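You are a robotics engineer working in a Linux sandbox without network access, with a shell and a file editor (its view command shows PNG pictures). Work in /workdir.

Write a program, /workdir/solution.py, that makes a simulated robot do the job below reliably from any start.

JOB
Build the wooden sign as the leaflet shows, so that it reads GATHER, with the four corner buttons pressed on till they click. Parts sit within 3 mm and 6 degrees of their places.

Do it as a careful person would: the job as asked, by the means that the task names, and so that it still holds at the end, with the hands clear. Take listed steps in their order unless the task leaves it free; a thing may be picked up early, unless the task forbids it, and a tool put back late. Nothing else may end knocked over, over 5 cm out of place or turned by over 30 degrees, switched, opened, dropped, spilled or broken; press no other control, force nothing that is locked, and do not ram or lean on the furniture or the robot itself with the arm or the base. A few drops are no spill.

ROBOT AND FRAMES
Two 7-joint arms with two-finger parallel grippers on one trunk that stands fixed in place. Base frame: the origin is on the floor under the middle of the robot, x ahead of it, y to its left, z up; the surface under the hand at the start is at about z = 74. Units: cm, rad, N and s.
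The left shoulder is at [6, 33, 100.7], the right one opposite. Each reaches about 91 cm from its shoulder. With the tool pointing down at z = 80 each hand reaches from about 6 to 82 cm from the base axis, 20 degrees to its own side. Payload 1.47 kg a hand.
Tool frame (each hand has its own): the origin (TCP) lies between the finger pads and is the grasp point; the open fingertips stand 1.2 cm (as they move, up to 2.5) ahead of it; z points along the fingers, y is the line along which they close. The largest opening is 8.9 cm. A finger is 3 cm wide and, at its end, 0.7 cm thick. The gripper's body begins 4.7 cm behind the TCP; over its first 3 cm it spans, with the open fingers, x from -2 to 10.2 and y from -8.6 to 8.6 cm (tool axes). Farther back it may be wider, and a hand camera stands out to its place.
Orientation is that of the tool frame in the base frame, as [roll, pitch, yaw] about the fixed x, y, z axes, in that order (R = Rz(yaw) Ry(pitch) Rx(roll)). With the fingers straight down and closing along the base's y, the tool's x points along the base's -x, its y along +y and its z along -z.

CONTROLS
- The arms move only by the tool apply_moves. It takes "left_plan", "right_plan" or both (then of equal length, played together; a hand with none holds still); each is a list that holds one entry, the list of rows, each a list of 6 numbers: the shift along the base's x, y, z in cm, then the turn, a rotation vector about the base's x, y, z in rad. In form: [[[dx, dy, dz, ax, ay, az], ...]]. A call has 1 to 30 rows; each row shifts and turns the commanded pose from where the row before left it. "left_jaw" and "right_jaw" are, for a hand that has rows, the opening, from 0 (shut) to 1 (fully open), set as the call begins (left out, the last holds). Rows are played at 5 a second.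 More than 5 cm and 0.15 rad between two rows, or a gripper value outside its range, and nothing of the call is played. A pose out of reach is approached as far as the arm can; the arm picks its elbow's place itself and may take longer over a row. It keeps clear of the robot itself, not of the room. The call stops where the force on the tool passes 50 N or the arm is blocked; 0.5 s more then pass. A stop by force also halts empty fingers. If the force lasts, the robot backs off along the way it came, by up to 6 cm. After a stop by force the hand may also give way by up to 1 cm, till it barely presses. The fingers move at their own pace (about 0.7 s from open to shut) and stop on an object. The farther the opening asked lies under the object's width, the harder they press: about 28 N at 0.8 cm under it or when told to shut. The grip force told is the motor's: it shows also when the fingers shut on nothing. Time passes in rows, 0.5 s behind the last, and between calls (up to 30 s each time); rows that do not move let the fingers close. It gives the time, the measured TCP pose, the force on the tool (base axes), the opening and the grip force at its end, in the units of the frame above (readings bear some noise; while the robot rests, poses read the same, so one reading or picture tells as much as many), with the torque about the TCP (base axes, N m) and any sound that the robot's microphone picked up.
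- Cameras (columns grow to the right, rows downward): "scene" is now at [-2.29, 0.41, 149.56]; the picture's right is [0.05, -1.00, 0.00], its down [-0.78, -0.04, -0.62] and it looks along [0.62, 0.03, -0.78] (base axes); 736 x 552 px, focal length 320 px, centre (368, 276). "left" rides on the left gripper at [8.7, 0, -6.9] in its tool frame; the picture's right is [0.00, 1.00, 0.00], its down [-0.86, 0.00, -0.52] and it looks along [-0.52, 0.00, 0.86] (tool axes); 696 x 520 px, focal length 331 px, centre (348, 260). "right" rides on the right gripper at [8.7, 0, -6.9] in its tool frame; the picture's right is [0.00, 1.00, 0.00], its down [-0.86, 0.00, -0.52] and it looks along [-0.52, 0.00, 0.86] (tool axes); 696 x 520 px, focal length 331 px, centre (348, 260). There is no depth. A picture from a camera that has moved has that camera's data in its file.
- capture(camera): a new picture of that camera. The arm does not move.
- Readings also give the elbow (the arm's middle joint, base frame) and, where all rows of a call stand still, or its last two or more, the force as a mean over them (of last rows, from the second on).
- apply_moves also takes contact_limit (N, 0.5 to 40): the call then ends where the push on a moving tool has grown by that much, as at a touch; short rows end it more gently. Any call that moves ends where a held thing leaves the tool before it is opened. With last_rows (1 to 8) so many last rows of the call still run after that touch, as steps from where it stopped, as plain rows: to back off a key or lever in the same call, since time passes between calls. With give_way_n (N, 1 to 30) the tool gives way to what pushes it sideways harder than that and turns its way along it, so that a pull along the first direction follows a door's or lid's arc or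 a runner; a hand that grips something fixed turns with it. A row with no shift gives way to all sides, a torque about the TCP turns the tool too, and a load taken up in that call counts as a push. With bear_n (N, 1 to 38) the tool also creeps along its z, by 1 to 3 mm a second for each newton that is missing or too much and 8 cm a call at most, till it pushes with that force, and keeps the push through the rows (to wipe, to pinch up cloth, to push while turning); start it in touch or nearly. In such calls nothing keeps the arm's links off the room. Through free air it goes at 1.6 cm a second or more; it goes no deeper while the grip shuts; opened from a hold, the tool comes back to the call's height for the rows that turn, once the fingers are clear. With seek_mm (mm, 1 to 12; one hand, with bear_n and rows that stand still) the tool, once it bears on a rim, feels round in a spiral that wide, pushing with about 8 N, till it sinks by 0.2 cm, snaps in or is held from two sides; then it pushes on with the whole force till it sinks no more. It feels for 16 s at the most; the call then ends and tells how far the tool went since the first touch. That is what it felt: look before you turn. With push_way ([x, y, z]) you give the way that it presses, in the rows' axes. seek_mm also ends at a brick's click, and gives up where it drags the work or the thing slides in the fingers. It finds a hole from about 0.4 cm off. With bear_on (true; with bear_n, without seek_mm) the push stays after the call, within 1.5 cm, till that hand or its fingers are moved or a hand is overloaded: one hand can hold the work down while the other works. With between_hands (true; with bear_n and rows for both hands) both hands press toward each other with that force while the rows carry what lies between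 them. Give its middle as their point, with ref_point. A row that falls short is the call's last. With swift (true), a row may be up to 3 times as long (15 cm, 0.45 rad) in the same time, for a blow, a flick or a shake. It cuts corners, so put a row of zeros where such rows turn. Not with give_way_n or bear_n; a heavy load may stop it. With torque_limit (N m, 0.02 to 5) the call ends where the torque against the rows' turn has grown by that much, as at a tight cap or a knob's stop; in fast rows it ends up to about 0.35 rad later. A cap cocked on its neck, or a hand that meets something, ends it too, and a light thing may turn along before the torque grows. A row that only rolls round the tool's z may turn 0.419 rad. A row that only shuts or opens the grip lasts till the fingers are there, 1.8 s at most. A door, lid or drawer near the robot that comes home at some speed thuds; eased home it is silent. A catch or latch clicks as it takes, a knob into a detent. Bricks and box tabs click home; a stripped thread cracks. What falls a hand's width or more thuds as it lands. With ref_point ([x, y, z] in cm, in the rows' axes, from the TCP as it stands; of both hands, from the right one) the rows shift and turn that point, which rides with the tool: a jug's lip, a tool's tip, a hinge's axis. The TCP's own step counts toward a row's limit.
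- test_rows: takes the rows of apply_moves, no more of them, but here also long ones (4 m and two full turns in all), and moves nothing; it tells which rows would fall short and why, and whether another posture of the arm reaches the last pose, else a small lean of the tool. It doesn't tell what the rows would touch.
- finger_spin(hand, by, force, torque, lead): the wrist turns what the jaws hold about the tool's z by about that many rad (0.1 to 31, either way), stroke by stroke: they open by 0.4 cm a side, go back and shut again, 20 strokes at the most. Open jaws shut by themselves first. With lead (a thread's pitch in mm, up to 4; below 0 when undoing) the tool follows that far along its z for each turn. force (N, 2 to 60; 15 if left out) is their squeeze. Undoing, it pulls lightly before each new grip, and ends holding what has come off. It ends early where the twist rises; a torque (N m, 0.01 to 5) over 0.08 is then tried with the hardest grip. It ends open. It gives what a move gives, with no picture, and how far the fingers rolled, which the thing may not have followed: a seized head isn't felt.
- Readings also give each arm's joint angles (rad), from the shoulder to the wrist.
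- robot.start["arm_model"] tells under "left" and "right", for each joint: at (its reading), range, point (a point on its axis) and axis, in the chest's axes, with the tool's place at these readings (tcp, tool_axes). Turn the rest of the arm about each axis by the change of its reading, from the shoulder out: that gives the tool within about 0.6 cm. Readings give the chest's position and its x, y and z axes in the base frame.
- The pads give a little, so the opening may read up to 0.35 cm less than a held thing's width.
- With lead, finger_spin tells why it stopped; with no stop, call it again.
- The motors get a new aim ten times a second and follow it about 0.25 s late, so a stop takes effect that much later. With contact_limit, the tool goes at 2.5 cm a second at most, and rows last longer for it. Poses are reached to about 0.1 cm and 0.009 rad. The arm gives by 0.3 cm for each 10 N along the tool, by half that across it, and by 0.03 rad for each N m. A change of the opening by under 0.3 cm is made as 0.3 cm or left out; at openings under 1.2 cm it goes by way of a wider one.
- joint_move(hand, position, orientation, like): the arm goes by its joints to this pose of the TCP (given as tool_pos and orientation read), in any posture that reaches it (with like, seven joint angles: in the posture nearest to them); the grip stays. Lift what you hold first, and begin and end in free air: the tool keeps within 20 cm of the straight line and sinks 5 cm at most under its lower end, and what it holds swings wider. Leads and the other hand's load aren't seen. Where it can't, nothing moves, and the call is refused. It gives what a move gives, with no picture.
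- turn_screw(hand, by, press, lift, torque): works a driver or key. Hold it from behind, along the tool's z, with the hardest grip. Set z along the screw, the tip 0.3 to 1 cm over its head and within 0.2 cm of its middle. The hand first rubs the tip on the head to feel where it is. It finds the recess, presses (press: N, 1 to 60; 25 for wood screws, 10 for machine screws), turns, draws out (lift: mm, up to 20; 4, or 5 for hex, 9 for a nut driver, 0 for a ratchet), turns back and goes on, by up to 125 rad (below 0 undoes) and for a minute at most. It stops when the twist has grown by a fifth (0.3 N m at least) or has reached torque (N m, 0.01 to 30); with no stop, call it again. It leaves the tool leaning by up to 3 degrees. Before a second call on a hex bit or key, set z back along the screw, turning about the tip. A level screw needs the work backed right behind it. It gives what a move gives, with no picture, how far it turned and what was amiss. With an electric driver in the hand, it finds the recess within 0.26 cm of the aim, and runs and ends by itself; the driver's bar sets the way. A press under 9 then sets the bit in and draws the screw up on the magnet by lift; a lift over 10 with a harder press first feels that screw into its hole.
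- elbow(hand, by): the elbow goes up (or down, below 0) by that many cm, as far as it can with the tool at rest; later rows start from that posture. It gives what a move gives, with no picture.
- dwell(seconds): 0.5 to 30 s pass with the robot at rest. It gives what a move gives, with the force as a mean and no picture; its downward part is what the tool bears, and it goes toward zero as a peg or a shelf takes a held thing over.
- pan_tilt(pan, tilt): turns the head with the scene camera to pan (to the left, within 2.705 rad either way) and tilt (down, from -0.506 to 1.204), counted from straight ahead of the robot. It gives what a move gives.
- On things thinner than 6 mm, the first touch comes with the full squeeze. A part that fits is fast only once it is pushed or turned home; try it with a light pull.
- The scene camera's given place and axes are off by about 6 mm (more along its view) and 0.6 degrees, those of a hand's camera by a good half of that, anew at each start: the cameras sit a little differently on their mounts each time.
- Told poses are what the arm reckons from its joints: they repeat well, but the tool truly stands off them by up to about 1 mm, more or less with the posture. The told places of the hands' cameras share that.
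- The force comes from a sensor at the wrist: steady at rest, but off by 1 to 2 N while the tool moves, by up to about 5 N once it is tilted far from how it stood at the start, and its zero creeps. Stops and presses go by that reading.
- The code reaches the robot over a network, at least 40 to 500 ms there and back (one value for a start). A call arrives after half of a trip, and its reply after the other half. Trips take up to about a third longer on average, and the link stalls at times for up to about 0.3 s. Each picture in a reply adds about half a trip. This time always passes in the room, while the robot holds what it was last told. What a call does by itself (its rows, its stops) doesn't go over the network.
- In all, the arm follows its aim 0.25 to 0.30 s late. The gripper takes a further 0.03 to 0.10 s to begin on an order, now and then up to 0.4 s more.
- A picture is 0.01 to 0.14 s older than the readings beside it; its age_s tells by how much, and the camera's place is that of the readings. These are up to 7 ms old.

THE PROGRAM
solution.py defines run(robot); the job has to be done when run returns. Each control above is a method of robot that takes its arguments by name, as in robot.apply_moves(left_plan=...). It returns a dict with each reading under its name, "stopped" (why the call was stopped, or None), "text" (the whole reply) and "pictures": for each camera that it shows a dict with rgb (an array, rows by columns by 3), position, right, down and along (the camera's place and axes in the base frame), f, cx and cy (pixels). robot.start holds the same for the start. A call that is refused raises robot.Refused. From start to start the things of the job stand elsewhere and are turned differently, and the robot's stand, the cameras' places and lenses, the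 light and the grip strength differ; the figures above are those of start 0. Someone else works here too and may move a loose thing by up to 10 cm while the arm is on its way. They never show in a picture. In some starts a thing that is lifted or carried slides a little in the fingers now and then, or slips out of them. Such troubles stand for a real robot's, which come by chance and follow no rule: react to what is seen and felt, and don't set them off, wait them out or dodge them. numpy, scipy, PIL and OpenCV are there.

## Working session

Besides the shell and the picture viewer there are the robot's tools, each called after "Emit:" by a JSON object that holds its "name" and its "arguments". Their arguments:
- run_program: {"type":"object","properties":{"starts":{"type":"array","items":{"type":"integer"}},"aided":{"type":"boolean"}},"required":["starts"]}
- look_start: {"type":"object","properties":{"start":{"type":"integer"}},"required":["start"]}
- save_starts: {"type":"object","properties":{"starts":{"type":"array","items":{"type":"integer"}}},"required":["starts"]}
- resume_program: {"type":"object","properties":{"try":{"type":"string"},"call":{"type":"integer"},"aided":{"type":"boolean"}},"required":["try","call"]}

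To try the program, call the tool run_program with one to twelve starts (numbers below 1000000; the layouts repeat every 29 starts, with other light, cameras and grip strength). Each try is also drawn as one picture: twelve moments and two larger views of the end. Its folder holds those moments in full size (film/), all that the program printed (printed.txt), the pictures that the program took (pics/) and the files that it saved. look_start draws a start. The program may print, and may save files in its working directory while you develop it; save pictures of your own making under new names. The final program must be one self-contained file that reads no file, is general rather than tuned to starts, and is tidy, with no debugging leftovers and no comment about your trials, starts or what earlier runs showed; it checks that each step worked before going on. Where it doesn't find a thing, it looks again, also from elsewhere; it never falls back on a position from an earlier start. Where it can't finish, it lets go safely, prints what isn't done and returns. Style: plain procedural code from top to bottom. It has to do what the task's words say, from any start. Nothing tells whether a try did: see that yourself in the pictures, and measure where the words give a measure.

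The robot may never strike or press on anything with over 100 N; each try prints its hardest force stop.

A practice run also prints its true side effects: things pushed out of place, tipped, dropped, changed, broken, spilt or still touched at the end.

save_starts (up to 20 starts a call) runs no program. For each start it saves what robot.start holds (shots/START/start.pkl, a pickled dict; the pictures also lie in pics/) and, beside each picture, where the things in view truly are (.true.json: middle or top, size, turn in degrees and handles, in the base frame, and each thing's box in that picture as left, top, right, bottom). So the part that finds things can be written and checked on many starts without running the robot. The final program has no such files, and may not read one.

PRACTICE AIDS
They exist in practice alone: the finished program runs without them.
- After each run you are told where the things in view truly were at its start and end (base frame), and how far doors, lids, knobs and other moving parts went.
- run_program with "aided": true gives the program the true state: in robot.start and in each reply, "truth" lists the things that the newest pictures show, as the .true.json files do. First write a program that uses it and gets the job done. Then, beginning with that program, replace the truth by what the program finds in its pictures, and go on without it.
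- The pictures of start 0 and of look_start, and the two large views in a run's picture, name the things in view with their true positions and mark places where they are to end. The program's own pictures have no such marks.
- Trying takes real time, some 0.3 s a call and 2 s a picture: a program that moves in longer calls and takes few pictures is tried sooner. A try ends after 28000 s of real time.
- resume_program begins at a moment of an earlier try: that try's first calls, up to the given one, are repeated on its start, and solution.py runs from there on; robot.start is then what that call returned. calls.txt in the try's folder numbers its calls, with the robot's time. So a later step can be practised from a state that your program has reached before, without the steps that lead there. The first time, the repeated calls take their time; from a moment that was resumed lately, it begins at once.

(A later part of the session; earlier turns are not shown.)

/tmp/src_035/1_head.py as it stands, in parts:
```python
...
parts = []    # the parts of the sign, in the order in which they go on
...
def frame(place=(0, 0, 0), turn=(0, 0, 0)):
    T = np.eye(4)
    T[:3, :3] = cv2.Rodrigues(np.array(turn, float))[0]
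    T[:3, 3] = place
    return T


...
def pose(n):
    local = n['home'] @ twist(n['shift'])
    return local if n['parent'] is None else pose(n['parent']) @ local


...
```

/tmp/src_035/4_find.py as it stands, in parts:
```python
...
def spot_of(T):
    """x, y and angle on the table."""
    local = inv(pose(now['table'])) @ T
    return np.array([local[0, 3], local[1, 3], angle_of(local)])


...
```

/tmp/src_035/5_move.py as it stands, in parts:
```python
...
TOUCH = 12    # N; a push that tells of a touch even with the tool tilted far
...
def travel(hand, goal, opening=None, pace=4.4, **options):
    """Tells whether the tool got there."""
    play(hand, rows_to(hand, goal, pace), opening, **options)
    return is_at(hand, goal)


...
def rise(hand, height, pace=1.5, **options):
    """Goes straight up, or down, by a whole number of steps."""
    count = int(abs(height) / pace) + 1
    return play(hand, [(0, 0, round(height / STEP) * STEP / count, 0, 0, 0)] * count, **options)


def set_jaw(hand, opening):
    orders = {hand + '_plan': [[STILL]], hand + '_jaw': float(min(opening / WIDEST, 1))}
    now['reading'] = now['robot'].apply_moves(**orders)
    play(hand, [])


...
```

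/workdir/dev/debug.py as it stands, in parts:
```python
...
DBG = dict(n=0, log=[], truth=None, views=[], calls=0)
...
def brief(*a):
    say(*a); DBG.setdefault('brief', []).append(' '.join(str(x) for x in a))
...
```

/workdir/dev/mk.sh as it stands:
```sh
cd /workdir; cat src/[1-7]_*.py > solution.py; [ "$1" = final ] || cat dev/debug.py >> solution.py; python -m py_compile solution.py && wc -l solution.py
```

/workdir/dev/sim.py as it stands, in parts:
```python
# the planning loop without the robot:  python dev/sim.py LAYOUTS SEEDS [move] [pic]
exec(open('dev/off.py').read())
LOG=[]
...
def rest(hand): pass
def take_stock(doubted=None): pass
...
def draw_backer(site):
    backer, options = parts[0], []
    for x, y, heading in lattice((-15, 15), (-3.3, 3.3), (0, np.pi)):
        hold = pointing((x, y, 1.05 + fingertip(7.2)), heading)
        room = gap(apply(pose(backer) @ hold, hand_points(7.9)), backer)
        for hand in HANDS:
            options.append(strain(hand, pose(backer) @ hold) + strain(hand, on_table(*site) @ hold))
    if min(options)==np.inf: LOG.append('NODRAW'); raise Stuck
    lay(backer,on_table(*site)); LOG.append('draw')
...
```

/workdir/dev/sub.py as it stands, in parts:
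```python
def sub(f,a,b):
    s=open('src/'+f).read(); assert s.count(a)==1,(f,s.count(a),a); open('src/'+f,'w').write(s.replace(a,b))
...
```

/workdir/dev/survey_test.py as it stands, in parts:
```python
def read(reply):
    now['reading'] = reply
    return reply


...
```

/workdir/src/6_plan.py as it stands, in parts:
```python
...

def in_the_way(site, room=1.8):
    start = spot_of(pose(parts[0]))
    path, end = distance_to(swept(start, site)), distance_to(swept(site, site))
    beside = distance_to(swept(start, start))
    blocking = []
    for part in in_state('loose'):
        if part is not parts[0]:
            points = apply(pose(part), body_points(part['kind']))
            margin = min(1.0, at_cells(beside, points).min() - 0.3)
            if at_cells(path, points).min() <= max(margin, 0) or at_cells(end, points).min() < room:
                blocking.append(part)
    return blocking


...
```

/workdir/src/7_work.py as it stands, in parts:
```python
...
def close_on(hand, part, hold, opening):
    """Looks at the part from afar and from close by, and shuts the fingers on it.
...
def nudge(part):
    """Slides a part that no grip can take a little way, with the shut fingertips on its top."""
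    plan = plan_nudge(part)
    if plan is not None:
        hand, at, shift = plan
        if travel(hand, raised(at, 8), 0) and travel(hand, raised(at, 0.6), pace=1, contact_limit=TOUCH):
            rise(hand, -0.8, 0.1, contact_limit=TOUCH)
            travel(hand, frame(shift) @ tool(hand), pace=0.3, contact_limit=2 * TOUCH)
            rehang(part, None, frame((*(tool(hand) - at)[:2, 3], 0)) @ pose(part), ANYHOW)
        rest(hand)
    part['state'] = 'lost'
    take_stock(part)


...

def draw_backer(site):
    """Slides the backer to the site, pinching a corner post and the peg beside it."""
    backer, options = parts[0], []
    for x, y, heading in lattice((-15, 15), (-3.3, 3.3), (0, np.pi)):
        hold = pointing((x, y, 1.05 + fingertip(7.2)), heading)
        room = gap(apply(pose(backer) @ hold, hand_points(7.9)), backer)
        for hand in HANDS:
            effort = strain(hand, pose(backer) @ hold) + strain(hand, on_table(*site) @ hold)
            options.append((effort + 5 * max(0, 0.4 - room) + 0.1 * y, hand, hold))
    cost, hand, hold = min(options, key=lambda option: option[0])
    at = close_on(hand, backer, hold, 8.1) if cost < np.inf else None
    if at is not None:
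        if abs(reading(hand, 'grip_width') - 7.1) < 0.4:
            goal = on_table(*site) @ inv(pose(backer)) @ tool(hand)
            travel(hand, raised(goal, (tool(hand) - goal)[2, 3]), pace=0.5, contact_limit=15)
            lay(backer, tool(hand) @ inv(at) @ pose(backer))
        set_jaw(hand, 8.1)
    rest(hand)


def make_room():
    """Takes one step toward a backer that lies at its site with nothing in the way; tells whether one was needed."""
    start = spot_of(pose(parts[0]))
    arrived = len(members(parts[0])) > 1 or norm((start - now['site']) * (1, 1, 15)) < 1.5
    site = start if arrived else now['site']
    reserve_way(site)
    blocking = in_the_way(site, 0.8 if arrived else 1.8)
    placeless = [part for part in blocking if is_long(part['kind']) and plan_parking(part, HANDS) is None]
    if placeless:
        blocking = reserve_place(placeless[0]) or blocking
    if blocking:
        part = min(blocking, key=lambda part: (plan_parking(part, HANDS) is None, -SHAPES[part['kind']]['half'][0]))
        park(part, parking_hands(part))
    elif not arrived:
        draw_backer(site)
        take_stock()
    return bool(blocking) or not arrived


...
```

```bash
cd /workdir; cat > /tmp/e.py <<'E'
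exec(open('dev/sub.py').read())
sub('6_plan.py','def in_the_way(site, room=1.8):','def in_the_way(site, room=1.5):')
sub('7_work.py','blocking = in_the_way(site, 0.8 if arrived else 1.8)','blocking = in_the_way(site, 0.8) if arrived else in_the_way(site)')
sub('7_work.py','''    """Slides the backer to the site, pinching a corner post and the peg beside it."""''','''    """Slides the backer to the site, pinching a corner post and the peg beside it, or else nudges it nearer."""''')
sub('7_work.py','''    at = close_on(hand, backer, hold, 8.1) if cost < np.inf else None
''','''    if cost == np.inf:
        nudge(backer)
        return
    at = close_on(hand, backer, hold, 8.1)
''')
sub('7_work.py','''        set_jaw(hand, 8.1)
    rest(hand)
''','''        set_jaw(hand, 8.1)
    rest(hand)
    take_stock()
''')
sub('7_work.py','''        draw_backer(site)
        take_stock()
''','''        draw_backer(site)
''')
s=open('dev/sim.py').read()
s=s.replace("if min(options)==np.inf: LOG.append('NODRAW'); raise Stuck","if min(options)==np.inf: LOG.append('NODRAW'); return nudge(backer)")
open('dev/sim.py','w').write(s)
E
python /tmp/e.py; export OMP_NUM_THREADS=1; python dev/sim.py "[9]" "[1]" move all; sed -n 110,307p src/4_find.py
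```

```text
9 1 ok [57.     4.    -1.396] moved:ba p:lo p:lo p:sh p:A NODRAW NUDGE:ba draw p:sh 18s
stuck 0 of 1

def colour_matches(views, part):
    """Poses at which the colours fit the part, the best first."""
    kind, height = part['kind'], SHAPES[part['kind']]['height'] - 0.2
    if len(members(part)) > 1:
        kind, height = 'white slat', 1.8
    evidence = mosaic(views, height, kind)
    evidence *= (distance_to(covered(in_state('loose'), part)) > 0.5) & (distance_to(now['top']) < 2)
    radius = int(norm(SHAPES[kind]['half']) / CELL) + 5
    angles = np.arange(0, np.pi, 0.5 / norm(SHAPES[kind]['half']))
    scores = []
    for angle in angles:
        inside = np.zeros((2 * radius + 1, 2 * radius + 1), np.uint8)
        paint(inside, footprint(kind, (0, 0, angle)), np.full(2, -radius * CELL))
        around = abs(distance_to(inside) - 0.9) < 0.45
        scores.append(cv2.filter2D(evidence, -1, inside / inside.sum() - 0.8 * around / around.sum()))
    score, turn, matches = np.max(scores, 0), np.argmax(scores, 0), []
    while score.max() > 0.12 and len(matches) < 6:
        cell = np.unravel_index(score.argmax(), score.shape)
        matches.append(on_table(*CELLS[cell], angles[turn[cell]]))
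        score[norm(CELLS - CELLS[cell], axis=2) < 1.8] = 0
    return matches


def nearest_views(views, part, count=3):
    """The views that show the part best."""
    def worth(view):
        return len(showing(view, part)[0]) / norm(camera(view)[:3, 3] - pose(part)[:3, 3])
    return sorted(views, key=worth, reverse=True)[:count]


def home_in(views, part, any_way_round):
    """Fits a part that lies within a centimetre of where it is noted; tells how well it agrees."""
    kind, T = part['kind'], pose(part)
    size, near = norm(SHAPES[kind]['half']), np.arange(-0.8, 0.81, 0.16)
    turns = np.arange(-3, 4) * 0.17 / size if kind != 'button' else [0]
    ways = [0]
    if any_way_round and kind in OUTLINES:
        ways = np.linspace(0, 2 * np.pi, 16, endpoint=False)
    elif any_way_round and kind in ('white slat', 'teal slat'):
        ways = [0, np.pi]
    bases = [T @ flat(0, 0, 0, way) for way in ways]
    lay(part, best_pose(views, part, bases, lattice(near, near, [0], [0], [0], turns)))
    fit(views, members(part), [part], (3, 2, 1.5))
    if len(ways) > 1:
        tried = []
        for T in (pose(part), pose(part) @ flat(0, 0, 0, np.pi)):
            lay(part, T)
            fit(views, [part], [part], (2, 1.5))
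            tried.append((closeness(views, part), pose(part)))
        lay(part, max(tried, key=lambda entry: entry[0])[1])
    lay(part, pose(part))
    return agreement(views, part)


def closeness(views, part):
    """How many more of the edge samples lie snugly on the views' edges than not."""
    measured = [measure(view, part, 2) for view in views]
    return sum((np.minimum(3 * weight, 1) * np.exp(-(off / 0.7) ** 2) - 0.45).sum() for _, off, weight, _ in measured)


def search(views, part):
    """Looks for the part lying flat anywhere on the table in these views."""
    last = pose(part)
    for T in colour_matches(views, part):
        lay(part, T)
        if home_in(nearest_views(views, part), part, True) > 0.45:
            return True
    lay(part, last)
    part['state'] = 'lost'
    return False


def by_size():
    return sorted(parts, key=lambda part: -SHAPES[part['kind']]['half'].prod())


def calibrate(views):
    """Finds how the cameras sit on the hands and how high the table is, from the large parts."""
    large = []
    for part in by_size():
        if not is_small(part['kind']):
            for T in colour_matches(views, part)[:1]:
                lay(part, T)
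                large.append(part)
    rig = [now['table'], *now['mounts'].values()]
    fit(views, large, large + rig, (12, 9, 6, 4))
    for part in large:
        home_in(nearest_views(views, part), part, True)
    fit(views, large, large + rig + views, (4, 3, 2, 1.5))
    for part in large:
        if agreement(nearest_views(views, part), part) < 0.45:
            part['state'] = 'lost'


# ---------------------------------------------------------------- finding a part that has fallen

QUARTER_TURNS = [frame(turn=turn) for turn in Rotation.create_group('O').as_rotvec()]
UNKNOWN = 0.75    # the worth of a pixel at which the part may be hidden, against 1 where its colour shows


def alike(part):
    """The known parts that have about this one's colour."""
    return [other for other in in_state('loose', 'placed', 'astray')
            if other is not part and likeness(TINTS[other['kind']], TINTS[part['kind']]) > 0.1]


def stray_places(views, part):
    """The places at which the part's colour shows at any height without a known part to explain it."""
    evidence = np.max([mosaic(views, height, part['kind']) for height in (1, 2.6, 4.2)], 0)
    evidence *= (distance_to(covered(alike(part))) > 0.9) & (now['off limits'] == 0)
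    evidence = cv2.GaussianBlur(evidence ** 2, (0, 0), 0.5 * SHAPES[part['kind']]['half'][0] / CELL)
    places = []
    for _ in range(3):
        places.append(CELLS[np.unravel_index(evidence.argmax(), evidence.shape)])
        evidence[norm(CELLS - places[-1], axis=2) < 7] = 0
    return places


def worth_map(view, part):
    """For each pixel, how much better than an unknown one it suits the part."""
    solids = [(pose(other), corners) for other in alike(part) for corners in SHAPES[other['kind']]['boxes']]
    unknown = np.zeros(view['tint'].shape[:2], np.uint8)
    for T, corners in solids + [(pose(view), corners) for corners in hand_boxes(view['opening'])[1:]]:
        pixels = project(view, apply(T, lattice(*corners.T))).clip(-9999, 9999)
        cv2.fillConvexPoly(unknown, cv2.convexHull(np.int32(pixels)), 1)
    unknown = cv2.dilate(unknown, np.ones((7, 7)))
    tints, wanted = np.float32(view['tint']) - now['table tint'][view['hand']], TINTS[part['kind']]
    shaded = (norm(tints[..., :2] - wanted[:2], axis=2) < 0.6 * norm(wanted[:2])) & (tints[..., 2] < wanted[2])
    coloured = np.uint8((shaded | (like_part(tints, part['kind'], view['hand']) > 0.15)) & (unknown == 0))
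    coloured = cv2.morphologyEx(coloured, cv2.MORPH_OPEN, np.ones((5, 5)))
    apart = cv2.distanceTransform(1 - coloured, cv2.DIST_L2, 5)
    return np.float32(np.maximum(1 - np.sqrt(np.clip((apart - 1) / 50, 0, 1)), UNKNOWN * unknown) - UNKNOWN)


def colour_poses(views, part, place):
    """The poses near this place that keep the part best within its colour, found by a random climb."""
    form, count = SHAPES[part['kind']], 1000
    body = form['edges'][form['edges'][:, 2] < form['height'] + 0.01, :3]
    cloud = apply(inv(form['middle']), np.random.permutation(body)[:100])
    maps = [worth_map(view, part) for view in views]

    def worth(turns, middles):
        points = cloud @ turns.as_matrix().transpose(0, 2, 1) + middles[:, None]
        sunk = np.maximum(pose(now['table'])[2, 3] - points[..., 2].min(1), 0)
        each = [sample(image, project(view, points)).mean(1) for view, image in zip(views, maps)]
        return np.mean(each, 0) - 0.2 * sunk

    spread = (np.pi, np.pi / 2 if is_small(part['kind']) else 0.1, np.pi)
    turns = Rotation.from_euler('xyz', np.random.uniform(-1, 1, (count, 3)) * spread)
    middles = on_table(*place)[:3, 3] + np.random.uniform((-6, -6, 1), (6, 6, 4), (count, 3))
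    worths = worth(turns, middles)
    arms = norm(np.tile(form['size'], (3, 1)) * (1 - np.eye(3)), axis=1)
    for step in np.geomspace(1.2, 0.04, 120):
        new_turns = turns * Rotation.from_rotvec(np.random.randn(len(worths), 3) * step / arms)
        new_middles = middles + np.random.randn(len(worths), 3) * step
        better = worth(new_turns, new_middles) > worths
        turns = Rotation.from_quat(np.where(better[:, None], new_turns.as_quat(), turns.as_quat()))
        middles = np.where(better[:, None], new_middles, middles)
        worths = worth(turns, middles)
        best = np.argsort(-worths)[:int(len(worths) * 0.975)]
        turns, middles, worths = turns[best], middles[best], worths[best]
    return [frame(middle, turn) for middle, turn in zip(middles[worths > 0.03], turns.as_rotvec()[worths > 0.03])]


def best_way_up(views, part, middles):
    """Fits the part from each of these poses of its middle, in each way up and round that fills
    about the same room; leaves it at the best."""
    form, tried = SHAPES[part['kind']], []
    ways = [Q for Q in QUARTER_TURNS if abs(abs(Q[:3, :3]) @ form['size'] - form['size']).max() < 0.25]
    if 'rail' in part['kind']:
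        ways = [frame(turn=(roll, 0, 0)) for roll in np.arange(12) * np.pi / 6]
    for T in middles[:72 // len(ways)]:
        for Q in ways:
            rehang(part, None, T @ Q @ inv(form['middle']), ANYHOW)
            fit(views, [part], [part], (6, 4, 2.5, 1.5))
            tried.append((closeness(views, part), pose(part)))
    rehang(part, None, max(tried, key=lambda entry: entry[0])[1], ANYHOW)


def fit_anyhow(views, part, place):
    """Finds the part near this place in whatever way it lies; it is astray unless it lies flat and face up."""
    middle = SHAPES[part['kind']]['middle']
    starts = [pose(part) @ middle] if search(views, part) else []
    starts += colour_poses(views, part, place)
    if not starts:
        return False
    part['state'] = 'astray'
    best_way_up(views, part, starts)
    slides = (0,) if is_small(part['kind']) else (0, -0.6, 0.6, -1.2, 1.2)
    best_way_up(views, part, [pose(part) @ middle @ flat(slide, 0) for slide in slides])
    if agreement(views, part) < 0.5 or at_cells(now['off limits'], pose(part)[:3, 3]):
        part['state'] = 'lost'
    elif misfit(part, on_table(*spot_of(pose(part)))) < 0.35 and pose(part)[2, 2] > 0.9:
        lay(part, pose(part))
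    return part['state'] != 'lost'
```

```bash
cd /workdir; cat > dev/inject.py <<'E'
_draw_backer = draw_backer
def draw_backer(site):
    if not DBG.get('nudged'):
        DBG['nudged'] = 1
        before = spot_of(pose(parts[0]))
        nudge(parts[0])
        brief('BACKER NUDGED', before, spot_of(pose(parts[0])), parts[0]['state'])
    else:
        _draw_backer(site)
E
sh dev/mk.sh
```

```text
1958 solution.py
```

Emit:
{"name": "run_program", "arguments": {"starts": [328,333,357,386]}}

```text
start 328: the program ran to its end; ended at 2346 s after 1171 calls; force stops 0; side effects: none; picture: runs/036_start328/film.png
truly, at the start (base frame, cm): sign backer middle [76.8, 11.3, 76.2], turned -91.0 degrees; teal slat middle [69.5, 33.6, 74.5], turned 5.0 degrees; long frame rail middle [49.8, 2.8, 74.8], turned -88.0 degrees; short frame rail middle [71.6, -9.3, 74.8], turned -91.0 degrees; teal slat middle [60.7, 59.3, 74.5], turned -36.0 degrees; long frame rail middle [57.0, 10.6, 74.8], turned -98.0 degrees; short frame rail middle [83.0, -20.3, 74.8], turned -162.0 degrees; red letter middle [59.2, -19.5, 74.8], turned -34.0 degrees; orange letter middle [57.3, -11.3, 74.8], turned 169.0 degrees; yellow letter middle [67.4, -15.7, 74.8], turned -93.0 degrees; green letter middle [68.9, -27.3, 74.8], turned -82.0 degrees; blue letter middle [77.4, -34.9, 74.8], turned 59.0 degrees; purple letter middle [54.2, -34.8, 74.8], turned -72.0 degrees; white slat middle [64.7, 43.7, 74.8], turned -180.0 degrees; gold corner button middle [58.1, -25.8, 74.8], turned -18.0 degrees; gold corner button middle [45.4, -4.8, 74.8], turned -92.0 degrees
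truly, at the end (base frame, cm): sign backer middle [57.0, 4.1, 76.2], turned -80.0 degrees; teal slat middle [52.1, 3.2, 75.4], turned -80.0 degrees; long frame rail middle [63.4, 5.3, 76.7], turned 100.0 degrees; short frame rail middle [54.3, 18.8, 76.7], turned -80.0 degrees; teal slat middle [61.9, 5.0, 75.4], turned 101.0 degrees; long frame rail middle [50.6, 2.9, 76.7], turned 100.0 degrees; short frame rail middle [59.7, -10.6, 76.7], turned -80.0 degrees; red letter middle [54.9, 15.4, 76.7], turned -80.0 degrees; orange letter middle [55.7, 10.8, 76.7], turned -79.0 degrees; yellow letter middle [56.6, 6.4, 76.7], turned -79.0 degrees; green letter middle [57.4, 1.9, 76.7], turned -80.0 degrees; blue letter middle [58.3, -2.7, 76.7], turned -79.0 degrees; purple letter middle [59.2, -7.2, 76.7], turned -79.0 degrees; white slat middle [57.0, 4.1, 75.7], turned -79.0 degrees; gold corner button middle [47.9, 17.7, 78.4], turned 27.0 degrees; gold corner button middle [60.7, 20.0, 78.4], turned -152.0 degrees
The sign is built and reads GATHER.
  SLIP ['long rail'] [56.78, 10.44, 83.2]
PICK FAILED long rail 0.0 [0.552, 0.841, 0.246, 1.218, -0.208, 1.1, -0.62]
TIDY long rail held
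  NO RIGHTING PLAN long rail
NUDGE long rail [52.633 11.008 -1.719] ('left', array([52.635, 11.007, 77.966]), array([ 0., -0., -1.]), array
  NO RIGHTING PLAN long rail
NUDGE long rail [53.874  0.016 -0.001] ('left', array([53.848,  0.015, 78.334]), array([ 0., -0., -1.]), array
NUDGE backer [76.799 11.242 -1.583] ('left', array([77.234, 11.242, 77.631]), array([ 0.389, -0.   , -0.921]),
BACKER NUDGED [76.799 11.242 -1.583] [76.806 11.238 -1.582] loose
  SLIP ['teal slat'] [56.15, 24.96, 82.85]
placed 17 pics 323 cpu 287

start 333: the program ran to its end; ended at 1302 s after 779 calls; force stops 0; side effects: none; picture: runs/036_start333/film.png
truly, at the start (base frame, cm): sign backer middle [74.1, 11.5, 76.2], turned -90.0 degrees; teal slat middle [59.9, 10.8, 74.5], turned -94.0 degrees; long frame rail middle [45.5, 17.6, 74.8], turned -89.0 degrees; short frame rail middle [60.1, -39.9, 74.8], turned 46.0 degrees; teal slat middle [66.7, 56.6, 74.5], turned -180.0 degrees; long frame rail middle [50.9, 18.9, 74.8], turned -85.0 degrees; short frame rail middle [68.3, -19.0, 74.8], turned -88.0 degrees; red letter middle [46.4, -3.7, 74.8], turned -165.0 degrees; orange letter middle [55.5, -20.3, 74.8], turned -69.0 degrees; yellow letter middle [63.0, -27.3, 74.8], turned 100.0 degrees; green letter middle [55.2, -28.0, 74.8], turned -77.0 degrees; blue letter middle [47.3, -38.9, 74.8], turned 111.0 degrees; purple letter middle [45.5, -25.2, 74.8], turned 174.0 degrees; white slat middle [62.4, 43.4, 74.8], turned -2.0 degrees; gold corner button middle [71.0, -14.6, 74.8], turned -38.0 degrees; gold corner button middle [67.2, -10.1, 74.8], turned 0.0 degrees
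truly, at the end (base frame, cm): sign backer middle [58.1, 2.0, 76.2], turned -79.0 degrees; teal slat middle [63.0, 2.9, 75.4], turned 101.0 degrees; long frame rail middle [51.7, 0.8, 76.7], turned 100.0 degrees; short frame rail middle [55.3, 16.7, 76.7], turned 100.0 degrees; teal slat middle [53.2, 1.1, 75.4], turned -79.0 degrees; long frame rail middle [64.5, 3.2, 76.7], turned -79.0 degrees; short frame rail middle [60.8, -12.7, 76.7], turned -79.0 degrees; red letter middle [56.0, 13.3, 76.7], turned -79.0 degrees; orange letter middle [56.9, 8.8, 76.7], turned -79.0 degrees; yellow letter middle [57.7, 4.3, 76.7], turned -80.0 degrees; green letter middle [58.5, -0.2, 76.7], turned -80.0 degrees; blue letter middle [59.4, -4.7, 76.7], turned -80.0 degrees; purple letter middle [60.2, -9.2, 76.7], turned -79.0 degrees; white slat middle [58.1, 2.0, 75.7], turned -79.0 degrees; gold corner button middle [61.7, 17.9, 78.4], turned 67.0 degrees; gold corner button middle [48.9, 15.6, 78.4], turned 53.0 degrees
The sign is built and reads GATHER.
NUDGE backer [74.096 11.5   -1.577] ('left', array([74.53 , 11.5  , 77.654]), array([ 0.389, -0.   , -0.921]),
BACKER NUDGED [74.096 11.5   -1.577] [74.111 11.491 -1.577] loose
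placed 17 pics 224 cpu 98

start 357: the program ran to its end; ended at 1436 s after 845 calls; force stops 0; side effects: none; picture: runs/036_start357/film.png
truly, at the start (base frame, cm): sign backer middle [76.8, 11.3, 76.2], turned -91.0 degrees; teal slat middle [69.5, 33.6, 74.5], turned 5.0 degrees; long frame rail middle [49.8, 2.8, 74.8], turned -88.0 degrees; short frame rail middle [71.6, -9.3, 74.8], turned -91.0 degrees; teal slat middle [60.7, 59.3, 74.5], turned -36.0 degrees; long frame rail middle [57.0, 10.6, 74.8], turned -98.0 degrees; short frame rail middle [83.0, -20.3, 74.8], turned -162.0 degrees; red letter middle [59.2, -19.5, 74.8], turned -34.0 degrees; orange letter middle [57.3, -11.3, 74.8], turned 169.0 degrees; yellow letter middle [67.4, -15.7, 74.8], turned -93.0 degrees; green letter middle [68.9, -27.3, 74.8], turned -82.0 degrees; blue letter middle [77.4, -34.9, 74.8], turned 59.0 degrees; purple letter middle [54.2, -34.8, 74.8], turned -72.0 degrees; white slat middle [64.7, 43.7, 74.8], turned -180.0 degrees; gold corner button middle [58.1, -25.8, 74.8], turned -18.0 degrees; gold corner button middle [45.4, -4.8, 74.8], turned -92.0 degrees
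truly, at the end (base frame, cm): sign backer middle [57.0, 3.6, 76.2], turned -80.0 degrees; teal slat middle [52.1, 2.8, 75.4], turned -80.0 degrees; long frame rail middle [50.6, 2.4, 76.7], turned 100.0 degrees; short frame rail middle [54.4, 18.4, 76.7], turned -80.0 degrees; teal slat middle [62.0, 4.5, 75.4], turned 100.0 degrees; long frame rail middle [63.5, 4.8, 76.7], turned 100.0 degrees; short frame rail middle [59.6, -11.1, 76.7], turned -80.0 degrees; red letter middle [55.1, 14.9, 76.7], turned -80.0 degrees; orange letter middle [55.8, 10.4, 76.7], turned -80.0 degrees; yellow letter middle [56.7, 5.9, 76.7], turned -80.0 degrees; green letter middle [57.4, 1.4, 76.7], turned -80.0 degrees; blue letter middle [58.3, -3.1, 76.7], turned -80.0 degrees; purple letter middle [59.1, -7.7, 76.7], turned -79.0 degrees; white slat middle [57.1, 3.6, 75.7], turned -80.0 degrees; gold corner button middle [48.0, 17.2, 78.4], turned -72.0 degrees; gold corner button middle [60.8, 19.5, 78.4], turned -102.0 degrees
The sign is built and reads GATHER.
NUDGE backer [76.806 11.273 -1.582] ('left', array([77.24 , 11.273, 77.597]), array([ 0.389, -0.   , -0.921]),
BACKER NUDGED [76.806 11.273 -1.582] [76.811 11.309 -1.581] loose
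  SINK FAILED short rail
placed 17 pics 242 cpu 114

start 386: the program ran to its end; ended at 1720 s after 927 calls; force stops 0; side effects: none; picture: runs/036_start386/film.png
truly, at the start (base frame, cm): sign backer middle [76.8, 11.3, 76.2], turned -91.0 degrees; teal slat middle [69.5, 33.6, 74.5], turned 5.0 degrees; long frame rail middle [49.8, 2.8, 74.8], turned -88.0 degrees; short frame rail middle [71.6, -9.3, 74.8], turned -91.0 degrees; teal slat middle [60.7, 59.3, 74.5], turned -36.0 degrees; long frame rail middle [57.0, 10.6, 74.8], turned -98.0 degrees; short frame rail middle [83.0, -20.3, 74.8], turned -162.0 degrees; red letter middle [59.2, -19.5, 74.8], turned -34.0 degrees; orange letter middle [57.3, -11.3, 74.8], turned 169.0 degrees; yellow letter middle [67.4, -15.7, 74.8], turned -93.0 degrees; green letter middle [68.9, -27.3, 74.8], turned -82.0 degrees; blue letter middle [77.4, -34.9, 74.8], turned 59.0 degrees; purple letter middle [54.2, -34.8, 74.8], turned -72.0 degrees; white slat middle [64.7, 43.7, 74.8], turned -180.0 degrees; gold corner button middle [58.1, -25.8, 74.8], turned -18.0 degrees; gold corner button middle [45.4, -4.8, 74.8], turned -92.0 degrees
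truly, at the end (base frame, cm): sign backer middle [56.3, 4.1, 76.2], turned -80.0 degrees; teal slat middle [51.4, 3.3, 75.4], turned -80.0 degrees; long frame rail middle [49.9, 3.0, 76.7], turned 100.0 degrees; short frame rail middle [53.7, 18.9, 76.7], turned -80.0 degrees; teal slat middle [61.2, 5.0, 75.4], turned 100.0 degrees; long frame rail middle [62.8, 5.3, 76.7], turned 100.0 degrees; short frame rail middle [59.0, -10.6, 76.7], turned -80.0 degrees; red letter middle [54.3, 15.5, 76.7], turned -80.0 degrees; orange letter middle [55.1, 10.9, 76.7], turned -80.0 degrees; yellow letter middle [55.9, 6.4, 76.7], turned -80.0 degrees; green letter middle [56.8, 1.9, 76.7], turned -80.0 degrees; blue letter middle [57.6, -2.6, 76.7], turned -80.0 degrees; purple letter middle [58.4, -7.1, 76.7], turned -80.0 degrees; white slat middle [56.3, 4.1, 75.7], turned -80.0 degrees; gold corner button middle [47.3, 17.8, 78.4], turned -57.0 degrees; gold corner button middle [60.1, 20.0, 78.4], turned -126.0 degrees
The sign is built and reads GATHER.
NUDGE backer [76.845 11.283 -1.581] ('left', array([77.28 , 11.283, 77.668]), array([ 0.389, -0.   , -0.921]),
BACKER NUDGED [76.845 11.283 -1.581] [76.84  11.288 -1.581] loose
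  SLIP ['teal slat'] [56.07, 33.66, 82.86]
  put_on teal slat False
TIDY teal slat held
  SLIP ['R'] [55.84, -10.56, 82.84]
  TRAVEL SHORT right [56.105 -7.246 82.926] [-0.265 -3.314 -0.086] [-0.     0.002  0.016] [0.204, 0.433, 0.239
  put_on R False
TIDY R held
placed 17 pics 264 cpu 140
```

```bash
cd /workdir; for s in 333 357 386; do grep -A6 "NUDGE backer" runs/036_start$s/dbg.txt | cut -c1-260; done; echo; grep -B12 -A14 "NUDGE long" runs/036_start328/dbg.txt | cut -c1-250
```

```text
  233 #111 NUDGE backer [74.096 11.5   -1.577] ('left', array([74.53 , 11.5  , 77.654]), array([ 0.389, -0.   , -0.921]), array([-3.381,  0.906,  0.   ]))
  241 #113   play left 8 [ 0.07   0.    -7.386  0.001  0.003  0.003] {'contact_limit': 12} z 78.26 F [-0.4, 0.4, 0.2] T [-0.07, -0.03, -0.04] w 0.0 
  244 #114   play left 9 [ 0.   0.  -0.8  0.   0.   0. ] {'contact_limit': 12} z 77.71 F [-2.6, 1.3, 4.3] T [-0.05, 0.03, -0.03] w 0.0 
  248 #115   play left 12 [-3.381  0.906  0.     0.     0.    -0.   ] {'contact_limit': 24} z 77.73 F [2.1, -0.2, 4.1] T [-0.11, -0.08, -0.05] w 0.0 
  279 #138   search backer True [74.111 11.491 -1.577]
  279 #138 BACKER NUDGED [74.096 11.5   -1.577] [74.111 11.491 -1.577] loose
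  286 #140   home_in backer v [33] 0.90 [74.081 11.503 -1.578]
  266 #131 NUDGE backer [76.806 11.273 -1.582] ('left', array([77.24 , 11.273, 77.597]), array([ 0.389, -0.   , -0.921]), array([-3.381,  0.906,  0.   ]))
  275 #133   play left 8 [ 0.01   0.053 -7.383 -0.001  0.     0.002] {'contact_limit': 12} z 78.25 F [-0.3, 0.2, -0.6] T [-0.02, -0.06, -0.01] w 0.0 
  278 #134   play left 9 [ 0.   0.  -0.8  0.   0.   0. ] {'contact_limit': 12} z 77.74 F [-1.6, -0.5, 3.2] T [-0.04, -0.03, -0.01] w 0.0 
  281 #135   play left 12 [-3.381  0.906  0.     0.    -0.    -0.   ] {'contact_limit': 24} z 77.74 F [2.1, -0.5, 3.2] T [0.02, -0.09, 0.01] w 0.0 
  314 #158   search backer True [76.811 11.309 -1.581]
  314 #158 BACKER NUDGED [76.806 11.273 -1.582] [76.811 11.309 -1.581] loose
  320 #160   home_in backer v [36] 0.94 [76.779 11.382 -1.583]
  285 #132 NUDGE backer [76.845 11.283 -1.581] ('left', array([77.28 , 11.283, 77.668]), array([ 0.389, -0.   , -0.921]), array([-3.381,  0.906,  0.   ]))
  294 #134   play left 8 [-0.01   0.063 -7.332  0.007  0.003  0.001] {'contact_limit': 12} z 78.25 F [-0.1, -0.7, 0.4] T [0.09, 0.03, 0.03] w 0.0 
  297 #135   play left 9 [ 0.   0.  -0.8  0.   0.   0. ] {'contact_limit': 12} z 77.74 F [-1.9, 0.1, 4.7] T [0.11, 0.12, 0.03] w 0.0 
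  301 #136   play left 12 [-3.381  0.906  0.    -0.    -0.    -0.   ] {'contact_limit': 24} z 77.74 F [2.2, -0.8, 4.1] T [0.06, -0.03, 0.02] w 0.0 
  337 #159   search backer True [76.84  11.288 -1.581]
  337 #159 BACKER NUDGED [76.845 11.283 -1.581] [76.84  11.288 -1.581] loose
  343 #161   home_in backer v [36] 0.89 [76.845 11.288 -1.582]

  216 #100   home_in long rail v [24, 23, 28] 0.06 [52.185  8.275  1.42 ]
  216 #100   home_in long rail v [24, 23, 21] 0.05 [53.493 16.873  1.423]
  216 #100   search long rail False [56.802 10.429  1.433]
  242 #110   home_in long rail v [32, 30, 29] 0.17 [52.62  10.862  1.422]
  242 #110   home_in long rail v [32, 30, 29] 0.21 [52.351  9.043  1.422]
  242 #110   home_in long rail v [30, 31, 32] 0.24 [52.919 12.96   1.422]
  242 #110   home_in long rail v [30, 32, 29] 0.00 [52.201  8.039  1.422]
  242 #110   home_in long rail v [31, 30, 32] 0.08 [53.144 14.455  1.423]
  242 #110   home_in long rail v [30, 32, 29] 0.00 [51.91   6.102  1.422]
  242 #110   search long rail False [56.802 10.429  1.433]
  242 #110   EXAMINED long rail astray v [29, 30, 31, 32] mid [52.635 11.007 74.735] up [ 0.003 -0.002 -1.   ] agree 0.91 []
  242 #110   NO RIGHTING PLAN long rail
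  242 #110 NUDGE long rail [52.633 11.008 -1.719] ('left', array([52.635, 11.007, 77.966]), array([ 0., -0., -1.]), array([3.5, 0. , 0. ]))
  269 #112   play left 8 [ 0.065  0.017 -7.404 -0.     0.003 -0.002] {'contact_limit': 12} z 78.54 F [-0.2, -0.1, 0.0] T [0.03, -0.02, 0.01] w 0.0 
  272 #113   play left 9 [ 0.   0.  -0.8  0.   0.   0. ] {'contact_limit': 12} z 78.05 F [-2.7, 1.2, 6.6] T [0.08, 0.03, 0.02] w 0.0 
  276 #114   play left 12 [ 3.5  0.   0.  -0.   0.   0. ] {'contact_limit': 24} z 78.05 F [-2.1, -0.9, 6.0] T [0.05, -0.02, 0.01] w 0.0 
  311 #137   home_in long rail v [36, 35, 40] 0.34 [56.088 11.069  1.546]
  311 #137   home_in long rail v [36, 35, 33] 0.33 [56.131 12.764  1.547]
  311 #137   home_in long rail v [36, 35, 40] 0.25 [56.027  8.785  1.545]
  311 #137   home_in long rail v [36, 35, 33] 0.21 [56.16  14.01   1.547]
  311 #137   home_in long rail v [36, 35, 40] 0.05 [55.998  7.654  1.545]
  311 #137   home_in long rail v [36, 35, 33] 0.07 [56.205 15.859  1.547]
  311 #137   search long rail False [56.237 10.91  -1.719]
  337 #147   home_in long rail v [42, 43, 41] 0.12 [56.11  10.655  1.547]
  337 #147   home_in long rail v [42, 41, 43] 0.21 [56.066  8.776  1.547]
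  337 #147   home_in long rail v [42, 43, 41] 0.14 [56.158 12.713  1.547]
  337 #147   home_in long rail v [41, 42, 43] 0.03 [56.039  7.616  1.547]
--
  406 #170 RIGHTING long rail right at [49.104  4.195 76.857] z [-0.004 -0.002 -1.   ] goal [ 48.    -31.383  76.833] z [-0.    -0.001 -1.   ] tip 180 -> 180 cost 0.9
  435 #172   play right 6 [-0.046 -0.01  -8.053  0.002 -0.002  0.005] {'contact_limit': 12} z 79.4 F [-0.2, -0.4, -0.1] T [0.06, -0.03, 0.0] w 3.75 
  438 #173   play right 9 [-0.026  0.035 -2.543  0.002 -0.001 -0.002] {'contact_limit': 12} z 76.88 F [-0.2, -0.3, 0.2] T [0.05, -0.03, 0.0] w 3.75 
  441 #175   jaw right 0 1.99
  473 #184   play left 8 [ 0.015 -7.102  0.034 -0.003 -0.002  0.004] {'contact_limit': 12} z 90.98 F [-0.7, -0.8, -0.3] T [-0.03, -0.01, 0.09] w 3.56 
  476 #186   jaw left 0 1.99
  511 #199   play left 21 [ 0.   0.  -6.2  0.   0.   0. ] {'contact_limit': 12} z 84.62 F [-0.3, -0.8, -0.1] T [0.12, -0.04, 0.01] w 1.99 
  549 #216   home_in long rail v [52, 49, 50] 0.11 [53.259  0.02  -0.   ]
  549 #216   home_in long rail v [49, 50, 52] 0.45 [53.856  0.031  0.   ]
  549 #216   search long rail True [53.856  0.031  0.   ]
  549 #216   EXAMINED long rail astray v [49, 50, 51, 52] mid [53.848  0.015 75.103] up [-0.033 -0.002  0.999] agree 0.85 []
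  549 #216   NO RIGHTING PLAN long rail
  549 #216 NUDGE long rail [53.874  0.016 -0.001] ('left', array([53.848,  0.015, 78.334]), array([ 0., -0., -1.]), array([-3.031,  1.75 ,  0.   ]))
  576 #218   play left 8 [-0.042  0.095 -7.446  0.002  0.002 -0.004] {'contact_limit': 12} z 78.96 F [-0.2, -0.6, 0.2] T [0.1, -0.02, 0.02] w 0.0 
  579 #219   play left 9 [ 0.   0.  -0.8  0.   0.   0. ] {'contact_limit': 12} z 78.45 F [-2.5, 1.0, 5.3] T [0.12, -0.05, 0.03] w 0.0 
  582 #220   play left 12 [-3.031  1.75   0.    -0.     0.    -0.   ] {'contact_limit': 24} z 78.16 F [-0.2, -0.9, -0.3] T [0.14, -0.03, 0.01] w 0.0 
  618 #243   search long rail True [53.112  0.351  0.001]
  644 #253   home_in long rail v [61, 64, 63] 0.53 [53.213  0.294 -0.001]
  644 #253   search long rail True [53.213  0.294 -0.001]
  644 #253   EXAMINED long rail loose v [61, 62, 63, 64] mid [53.218  0.304 74.765] up [0.    0.001 1.   ] agree 0.56 []
  644 #253 PICK long rail right [53.218  0.304 -0.001] hold [-1.     0.     2.998] tilt 0.00 askew False cost 0.4 0.0 open 3.2 [ 48.    -24.     -1.571] None
  665 #255   home_in long rail v [65] 0.74 [53.06   0.377  0.   ]
  672 #259   play right 7 [ 0.  0. -2.  0.  0.  0.] {'contact_limit': 12} z 76.93 F [0.1, -0.4, 0.2] T [0.06, 0.02, -0.01] w 3.16 
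  675 #261   jaw right 0 1.99
  677 #262   picked long rail 1.99 [0.318, 0.51, 0.354, 1.792, -0.216, 0.883, 0.766]
  687 #265   play right 15 [ 0.   0.  -5.6  0.   0.   0. ] {'contact_limit': 12} z 77.58 F [0.1, -0.4, -0.4] T [0.06, 0.02, 0.0] w 1.99 
  689 #266   play right 7 [ 0.   0.  -0.7  0.   0.   0. ] {'contact_limit': 6.0} z 76.96 F [-0.4, -0.5, 1.4] T [0.23, 0.05, 0.07] w 1.99 
```

```bash
cd /workdir; cat > /tmp/e.py <<'E'
exec(open('dev/sub.py').read())
sub('7_work.py','rise(hand, -0.8, 0.1, contact_limit=TOUCH)\n            travel(hand, frame(shift)','rise(hand, -1.0, 0.1, contact_limit=2 * TOUCH)\n            travel(hand, frame(shift)')
E
python /tmp/e.py; cat > dev/inject.py <<'E'
def build(slots):
    for kind in ('backer', 'backer', 'white slat', 'long rail', 'short rail', 'button', 'T', 'E'):
        part = [p for p in parts if p['kind'] == kind][0]
        before = spot_of(pose(part))
        nudge(part)
        print('NUDGED', kind, before, spot_of(pose(part)) - before, part['state'])
    DBG['brief'] = []
E
sh dev/mk.sh
```

```text
1958 solution.py
```

Emit:
{"name": "run_program", "arguments": {"starts": [9,14]}}

```text
start 9: the program ran to its end; ended at 797 s after 324 calls; force stops 0; side effects: none; picture: runs/037_start9/film.png
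truly, at the start (base frame, cm): sign backer middle [76.8, 11.3, 76.2], turned -91.0 degrees; teal slat middle [69.5, 33.6, 74.5], turned 5.0 degrees; long frame rail middle [49.8, 2.8, 74.8], turned -88.0 degrees; short frame rail middle [71.6, -9.3, 74.8], turned -91.0 degrees; teal slat middle [60.7, 59.3, 74.5], turned -36.0 degrees; long frame rail middle [57.0, 10.6, 74.8], turned -98.0 degrees; short frame rail middle [83.0, -20.3, 74.8], turned -162.0 degrees; red letter middle [59.2, -19.5, 74.8], turned -34.0 degrees; orange letter middle [57.3, -11.3, 74.8], turned 169.0 degrees; yellow letter middle [67.4, -15.7, 74.8], turned -93.0 degrees; green letter middle [68.9, -27.3, 74.8], turned -82.0 degrees; blue letter middle [77.4, -34.9, 74.8], turned 59.0 degrees; purple letter middle [54.2, -34.8, 74.8], turned -72.0 degrees; white slat middle [64.7, 43.7, 74.8], turned -180.0 degrees; gold corner button middle [58.1, -25.8, 74.8], turned -18.0 degrees; gold corner button middle [45.4, -4.8, 74.8], turned -92.0 degrees
truly, at the end (base frame, cm): sign backer middle [70.2, 10.0, 76.2], turned -91.0 degrees; teal slat middle [69.5, 33.6, 74.5], turned 5.0 degrees; long frame rail middle [49.8, 6.1, 74.8], turned -88.0 degrees; short frame rail middle [71.6, -9.3, 74.8], turned -91.0 degrees; teal slat middle [60.7, 59.3, 74.5], turned -36.0 degrees; long frame rail middle [57.0, 10.6, 74.8], turned -98.0 degrees; short frame rail middle [79.8, -21.2, 74.8], turned -167.0 degrees; red letter middle [59.2, -19.5, 74.8], turned -34.0 degrees; orange letter middle [57.3, -11.3, 74.8], turned 169.0 degrees; yellow letter middle [67.5, -18.8, 74.8], turned -93.0 degrees; green letter middle [68.9, -27.3, 74.8], turned -82.0 degrees; blue letter middle [74.4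, -34.9, 74.8], turned 59.0 degrees; purple letter middle [54.2, -34.8, 74.8], turned -72.0 degrees; white slat middle [61.9, 41.9, 74.8], turned -180.0 degrees; gold corner button middle [61.6, -25.8, 74.8], turned -18.0 degrees; gold corner button middle [45.4, -4.8, 74.8], turned -92.0 degrees
NUDGED backer [76.841 11.324 -1.581] [-0.001  0.052 -0.001] loose
NUDGED backer [76.84  11.375 -1.582] [-6.585 -1.277  0.   ] loose
NUDGED white slat [64.711 43.756 -3.134] [-2.771 -1.69  -0.003] loose
NUDGED long rail [49.834  2.887  1.597] [ 0.104  3.272 -3.133] loose
NUDGED short rail [ 82.97  -20.201   1.891] [-3.236 -0.968 -3.244] loose
NUDGED button [ 58.048 -25.834   0.704] [ 3.453 -0.027 -0.052] loose
NUDGED T [ 67.416 -15.649  -1.619] [ 0.029 -3.152 -0.   ] loose
NUDGED E [ 77.357 -34.85    1.034] [-2.981 -0.075 -0.005] loose
Not done: white slat, teal slat, teal slat, long rail, long rail, short rail, short rail, button, button, button, button, G, A, T, H, E, R

placed 0 pics 104 cpu 175

start 14: the program ran to its end; ended at 759 s after 324 calls; force stops 0; side effects: none; picture: runs/037_start14/film.png
truly, at the start (base frame, cm): sign backer middle [74.1, 11.5, 76.2], turned -90.0 degrees; teal slat middle [59.9, 10.8, 74.5], turned -94.0 degrees; long frame rail middle [45.5, 17.6, 74.8], turned -89.0 degrees; short frame rail middle [60.1, -39.9, 74.8], turned 46.0 degrees; teal slat middle [66.7, 56.6, 74.5], turned -180.0 degrees; long frame rail middle [50.9, 18.9, 74.8], turned -85.0 degrees; short frame rail middle [68.3, -19.0, 74.8], turned -88.0 degrees; red letter middle [46.4, -3.7, 74.8], turned -165.0 degrees; orange letter middle [55.5, -20.3, 74.8], turned -69.0 degrees; yellow letter middle [63.0, -27.3, 74.8], turned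 100.0 degrees; green letter middle [55.2, -28.0, 74.8], turned -77.0 degrees; blue letter middle [47.3, -38.9, 74.8], turned 111.0 degrees; purple letter middle [45.5, -25.2, 74.8], turned 174.0 degrees; white slat middle [62.4, 43.4, 74.8], turned -2.0 degrees; gold corner button middle [71.0, -14.6, 74.8], turned -38.0 degrees; gold corner button middle [67.2, -10.1, 74.8], turned 0.0 degrees
truly, at the end (base frame, cm): sign backer middle [74.1, 12.2, 76.2], turned -90.0 degrees; teal slat middle [59.9, 10.8, 74.5], turned -94.0 degrees; long frame rail middle [44.6, 20.8, 74.8], turned -89.0 degrees; short frame rail middle [63.2, -39.9, 74.8], turned 46.0 degrees; teal slat middle [66.7, 56.6, 74.5], turned -180.0 degrees; long frame rail middle [50.9, 18.9, 74.8], turned -85.0 degrees; short frame rail middle [68.3, -19.0, 74.8], turned -88.0 degrees; red letter middle [46.4, -3.7, 74.8], turned -165.0 degrees; orange letter middle [55.5, -20.3, 74.8], turned -69.0 degrees; yellow letter middle [66.2, -27.2, 74.8], turned 99.0 degrees; green letter middle [55.2, -28.0, 74.8], turned -77.0 degrees; blue letter middle [50.2, -38.8, 74.8], turned 111.0 degrees; purple letter middle [45.5, -25.2, 74.8], turned 174.0 degrees; white slat middle [65.6, 43.4, 74.8], turned -2.0 degrees; gold corner button middle [71.0, -14.6, 74.8], turned -38.0 degrees; gold corner button middle [67.2, -10.1, 74.8], turned 0.0 degrees
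NUDGED backer [73.994 11.449 -1.577] [-0.033  0.037 -0.001] loose
NUDGED backer [73.961 11.486 -1.578] [0.007 0.627 0.004] loose
NUDGED white slat [62.256 43.275 -0.031] [3.302 0.005 0.003] loose
NUDGED long rail [45.393 17.604  1.582] [-0.867  3.152 -3.128] loose
NUDGED short rail [ 60.033 -39.966   2.375] [ 3.11  -0.001  0.   ] loose
NUDGED button [ 85.831 -25.465   0.666] [-3.468 -0.024  0.497] loose
NUDGED T [ 62.95  -27.298   1.736] [ 3.261  0.021 -0.002] loose
NUDGED E [ 47.301 -38.926   1.944] [ 2.8    0.053 -0.   ] loose
Not done: white slat, teal slat, teal slat, long rail, long rail, short rail, short rail, button, button, button, button, G, A, T, H, E, R

placed 0 pics 104 cpu 178
```

```bash
cd /workdir; for s in 9 14; do grep -A4 "NUDGE \(backer\|white\)" runs/037_start$s/dbg.txt | cut -c1-220; done
```

```text
   90 #44 NUDGE backer [76.841 11.324 -1.581] ('left', array([77.276, 11.324, 77.679]), array([ 0.389, -0.   , -0.921]), array([-3.381,  0.906,  0.   ]))
  128 #46   play left 8 [ 0.086  0.104 -7.371 -0.001  0.001 -0.003] {'contact_limit': 12} z 78.26 F [0.2, -0.3, -0.3] T [0.05, 0.02, 0.01] w 0.0 
  131 #47   play left 11 [ 0.  0. -1.  0.  0.  0.] {'contact_limit': 24} z 77.74 F [-3.7, 1.0, 6.5] T [0.08, 0.12, 0.0] w 0.0 
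  135 #48   play left 12 [-3.381  0.906  0.    -0.     0.     0.   ] {'contact_limit': 24} z 77.74 F [2.5, -1.2, 4.1] T [0.0, -0.07, 0.0] w 0.0 
  171 #71   search backer True [76.84  11.375 -1.582]
  171 #71 NUDGE backer [76.84  11.375 -1.582] ('left', array([77.274, 11.376, 77.679]), array([ 0.389, -0.   , -0.921]), array([-3.381,  0.906,  0.   ]))
  182 #73   play left 8 [-0.036  0.006 -7.501  0.     0.    -0.004] {'contact_limit': 12} z 78.26 F [0.0, -0.2, -0.2] T [0.03, -0.01, 0.01] w 0.0 
  186 #74   play left 11 [ 0.  0. -1.  0.  0.  0.] {'contact_limit': 24} z 77.75 F [-3.8, 0.8, 6.3] T [0.1, 0.09, 0.03] w 0.0 
  189 #75   play left 12 [-3.381  0.906  0.    -0.     0.    -0.   ] {'contact_limit': 24} z 77.75 F [2.7, -1.1, 4.4] T [0.03, -0.05, 0.01] w 0.0 
  226 #98   search backer True [70.254 10.098 -1.581]
  226 #98 NUDGE white slat [64.711 43.756 -3.134] ('left', array([64.71 , 43.756, 77.41 ]), array([ 0., -0., -1.]), array([-3.031, -1.75 ,  0.   ]))
  236 #100   play left 8 [ 0.02   0.016 -7.33  -0.004  0.002 -0.002] {'contact_limit': 12} z 77.97 F [0.1, -0.5, -0.3] T [0.08, 0.01, 0.0] w 0.0 
  240 #101   play left 11 [ 0.  0. -1.  0.  0.  0.] {'contact_limit': 24} z 77.44 F [-3.1, -1.0, 6.2] T [0.04, 0.13, -0.01] w 0.0 
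  243 #102   play left 12 [-3.031 -1.75   0.    -0.    -0.    -0.   ] {'contact_limit': 24} z 77.47 F [2.3, 1.0, 4.9] T [0.09, 0.07, -0.01] w 0.0 
  278 #125   search white slat True [61.926 42.026 -3.136]
   86 #44 NUDGE backer [73.994 11.449 -1.577] ('left', array([74.429, 11.449, 77.652]), array([ 0.389, -0.   , -0.921]), array([-0.906,  3.381,  0.   ]))
  123 #46   play left 8 [ 0.109  0.139 -7.338  0.005 -0.     0.003] {'contact_limit': 12} z 78.28 F [-0.9, -0.9, -0.3] T [0.13, -0.16, 0.06] w 0.0 
  127 #47   play left 11 [ 0.  0. -1.  0.  0.  0.] {'contact_limit': 24} z 77.68 F [-3.4, 0.1, 5.2] T [0.18, 0.02, 0.07] w 0.0 
  130 #48   play left 12 [-0.906  3.381  0.     0.    -0.    -0.   ] {'contact_limit': 24} z 77.7 F [-0.3, -3.8, 4.5] T [0.07, -0.11, 0.09] w 0.0 
  164 #71   search backer True [73.961 11.486 -1.578]
  164 #71 NUDGE backer [73.961 11.486 -1.578] ('left', array([74.396, 11.486, 77.652]), array([ 0.389, -0.   , -0.921]), array([-0.906,  3.381,  0.   ]))
  175 #73   play left 8 [-0.044  0.006 -7.388 -0.001 -0.004 -0.005] {'contact_limit': 12} z 78.29 F [-0.2, -1.0, -0.5] T [0.15, -0.07, 0.08] w 0.0 
  179 #74   play left 11 [ 0.  0. -1.  0.  0.  0.] {'contact_limit': 24} z 77.69 F [-3.3, -0.1, 5.2] T [0.21, 0.03, 0.08] w 0.0 
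  182 #75   play left 12 [-0.906  3.381  0.    -0.    -0.    -0.   ] {'contact_limit': 24} z 77.68 F [0.3, -4.0, 4.4] T [0.12, -0.01, 0.1] w 0.0 
  216 #98   search backer True [73.968 12.112 -1.574]
  216 #98 NUDGE white slat [62.256 43.275 -0.031] ('left', array([62.256, 43.276, 77.392]), array([ 0., -0., -1.]), array([3.5, 0. , 0. ]))
  226 #100   play left 8 [ 0.016 -0.024 -7.358 -0.001  0.002 -0.   ] {'contact_limit': 12} z 78.02 F [0.0, -0.2, 0.1] T [0.02, -0.01, 0.0] w 0.0 
  229 #101   play left 11 [ 0.  0. -1.  0.  0.  0.] {'contact_limit': 24} z 77.42 F [-3.5, -1.0, 7.7] T [0.04, 0.16, 0.01] w 0.0 
  233 #102   play left 12 [ 3.5  0.   0.   0.  -0.  -0. ] {'contact_limit': 24} z 77.4 F [-3.2, 0.0, 7.5] T [-0.01, 0.16, 0.01] w 0.0 
  266 #125   search white slat True [65.52  43.303 -0.03 ]
```

```bash
cd /workdir; cat runs/03[126]*/dbg.txt | grep "play" | grep -v " w [0-9.]* $" | grep -v "left the tool" | cut -c1-230 | head -12
```

```text
  237 #103   play left 7 [ 0.   0.  -0.7  0.   0.   0. ] {'contact_limit': 6.0} z 77.09 F [0.2, -0.5, -0.7] T [0.07, 0.03, 0.0] w 2.0 stopped in row 8 (left hand): the force on the tool changed by as much as w
  786 #432   play right 56 [ 0.   0.  -2.2  0.   0.   0. ] {'contact_limit': 12} z 79.89 F [-1.4, -1.0, 1.4] T [0.07, -0.22, 0.04] w 1.99 stopped in row 24 (right hand): the force on the tool changed by as much as
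```

```bash
cd /workdir; cat > /tmp/e.py <<'E'
exec(open('dev/sub.py').read())
sub('7_work.py','rise(hand, -1.0, 0.1, contact_limit=2 * TOUCH)\n',"rise(hand, -2 if part['kind'] == 'backer' else -1, 0.1, contact_limit=2 * TOUCH)\n")
E
python /tmp/e.py; sed -i "s/for kind in (.*/for kind in ('backer', 'backer', 'backer'):/" dev/inject.py; sh dev/mk.sh
```

```text
1958 solution.py
```

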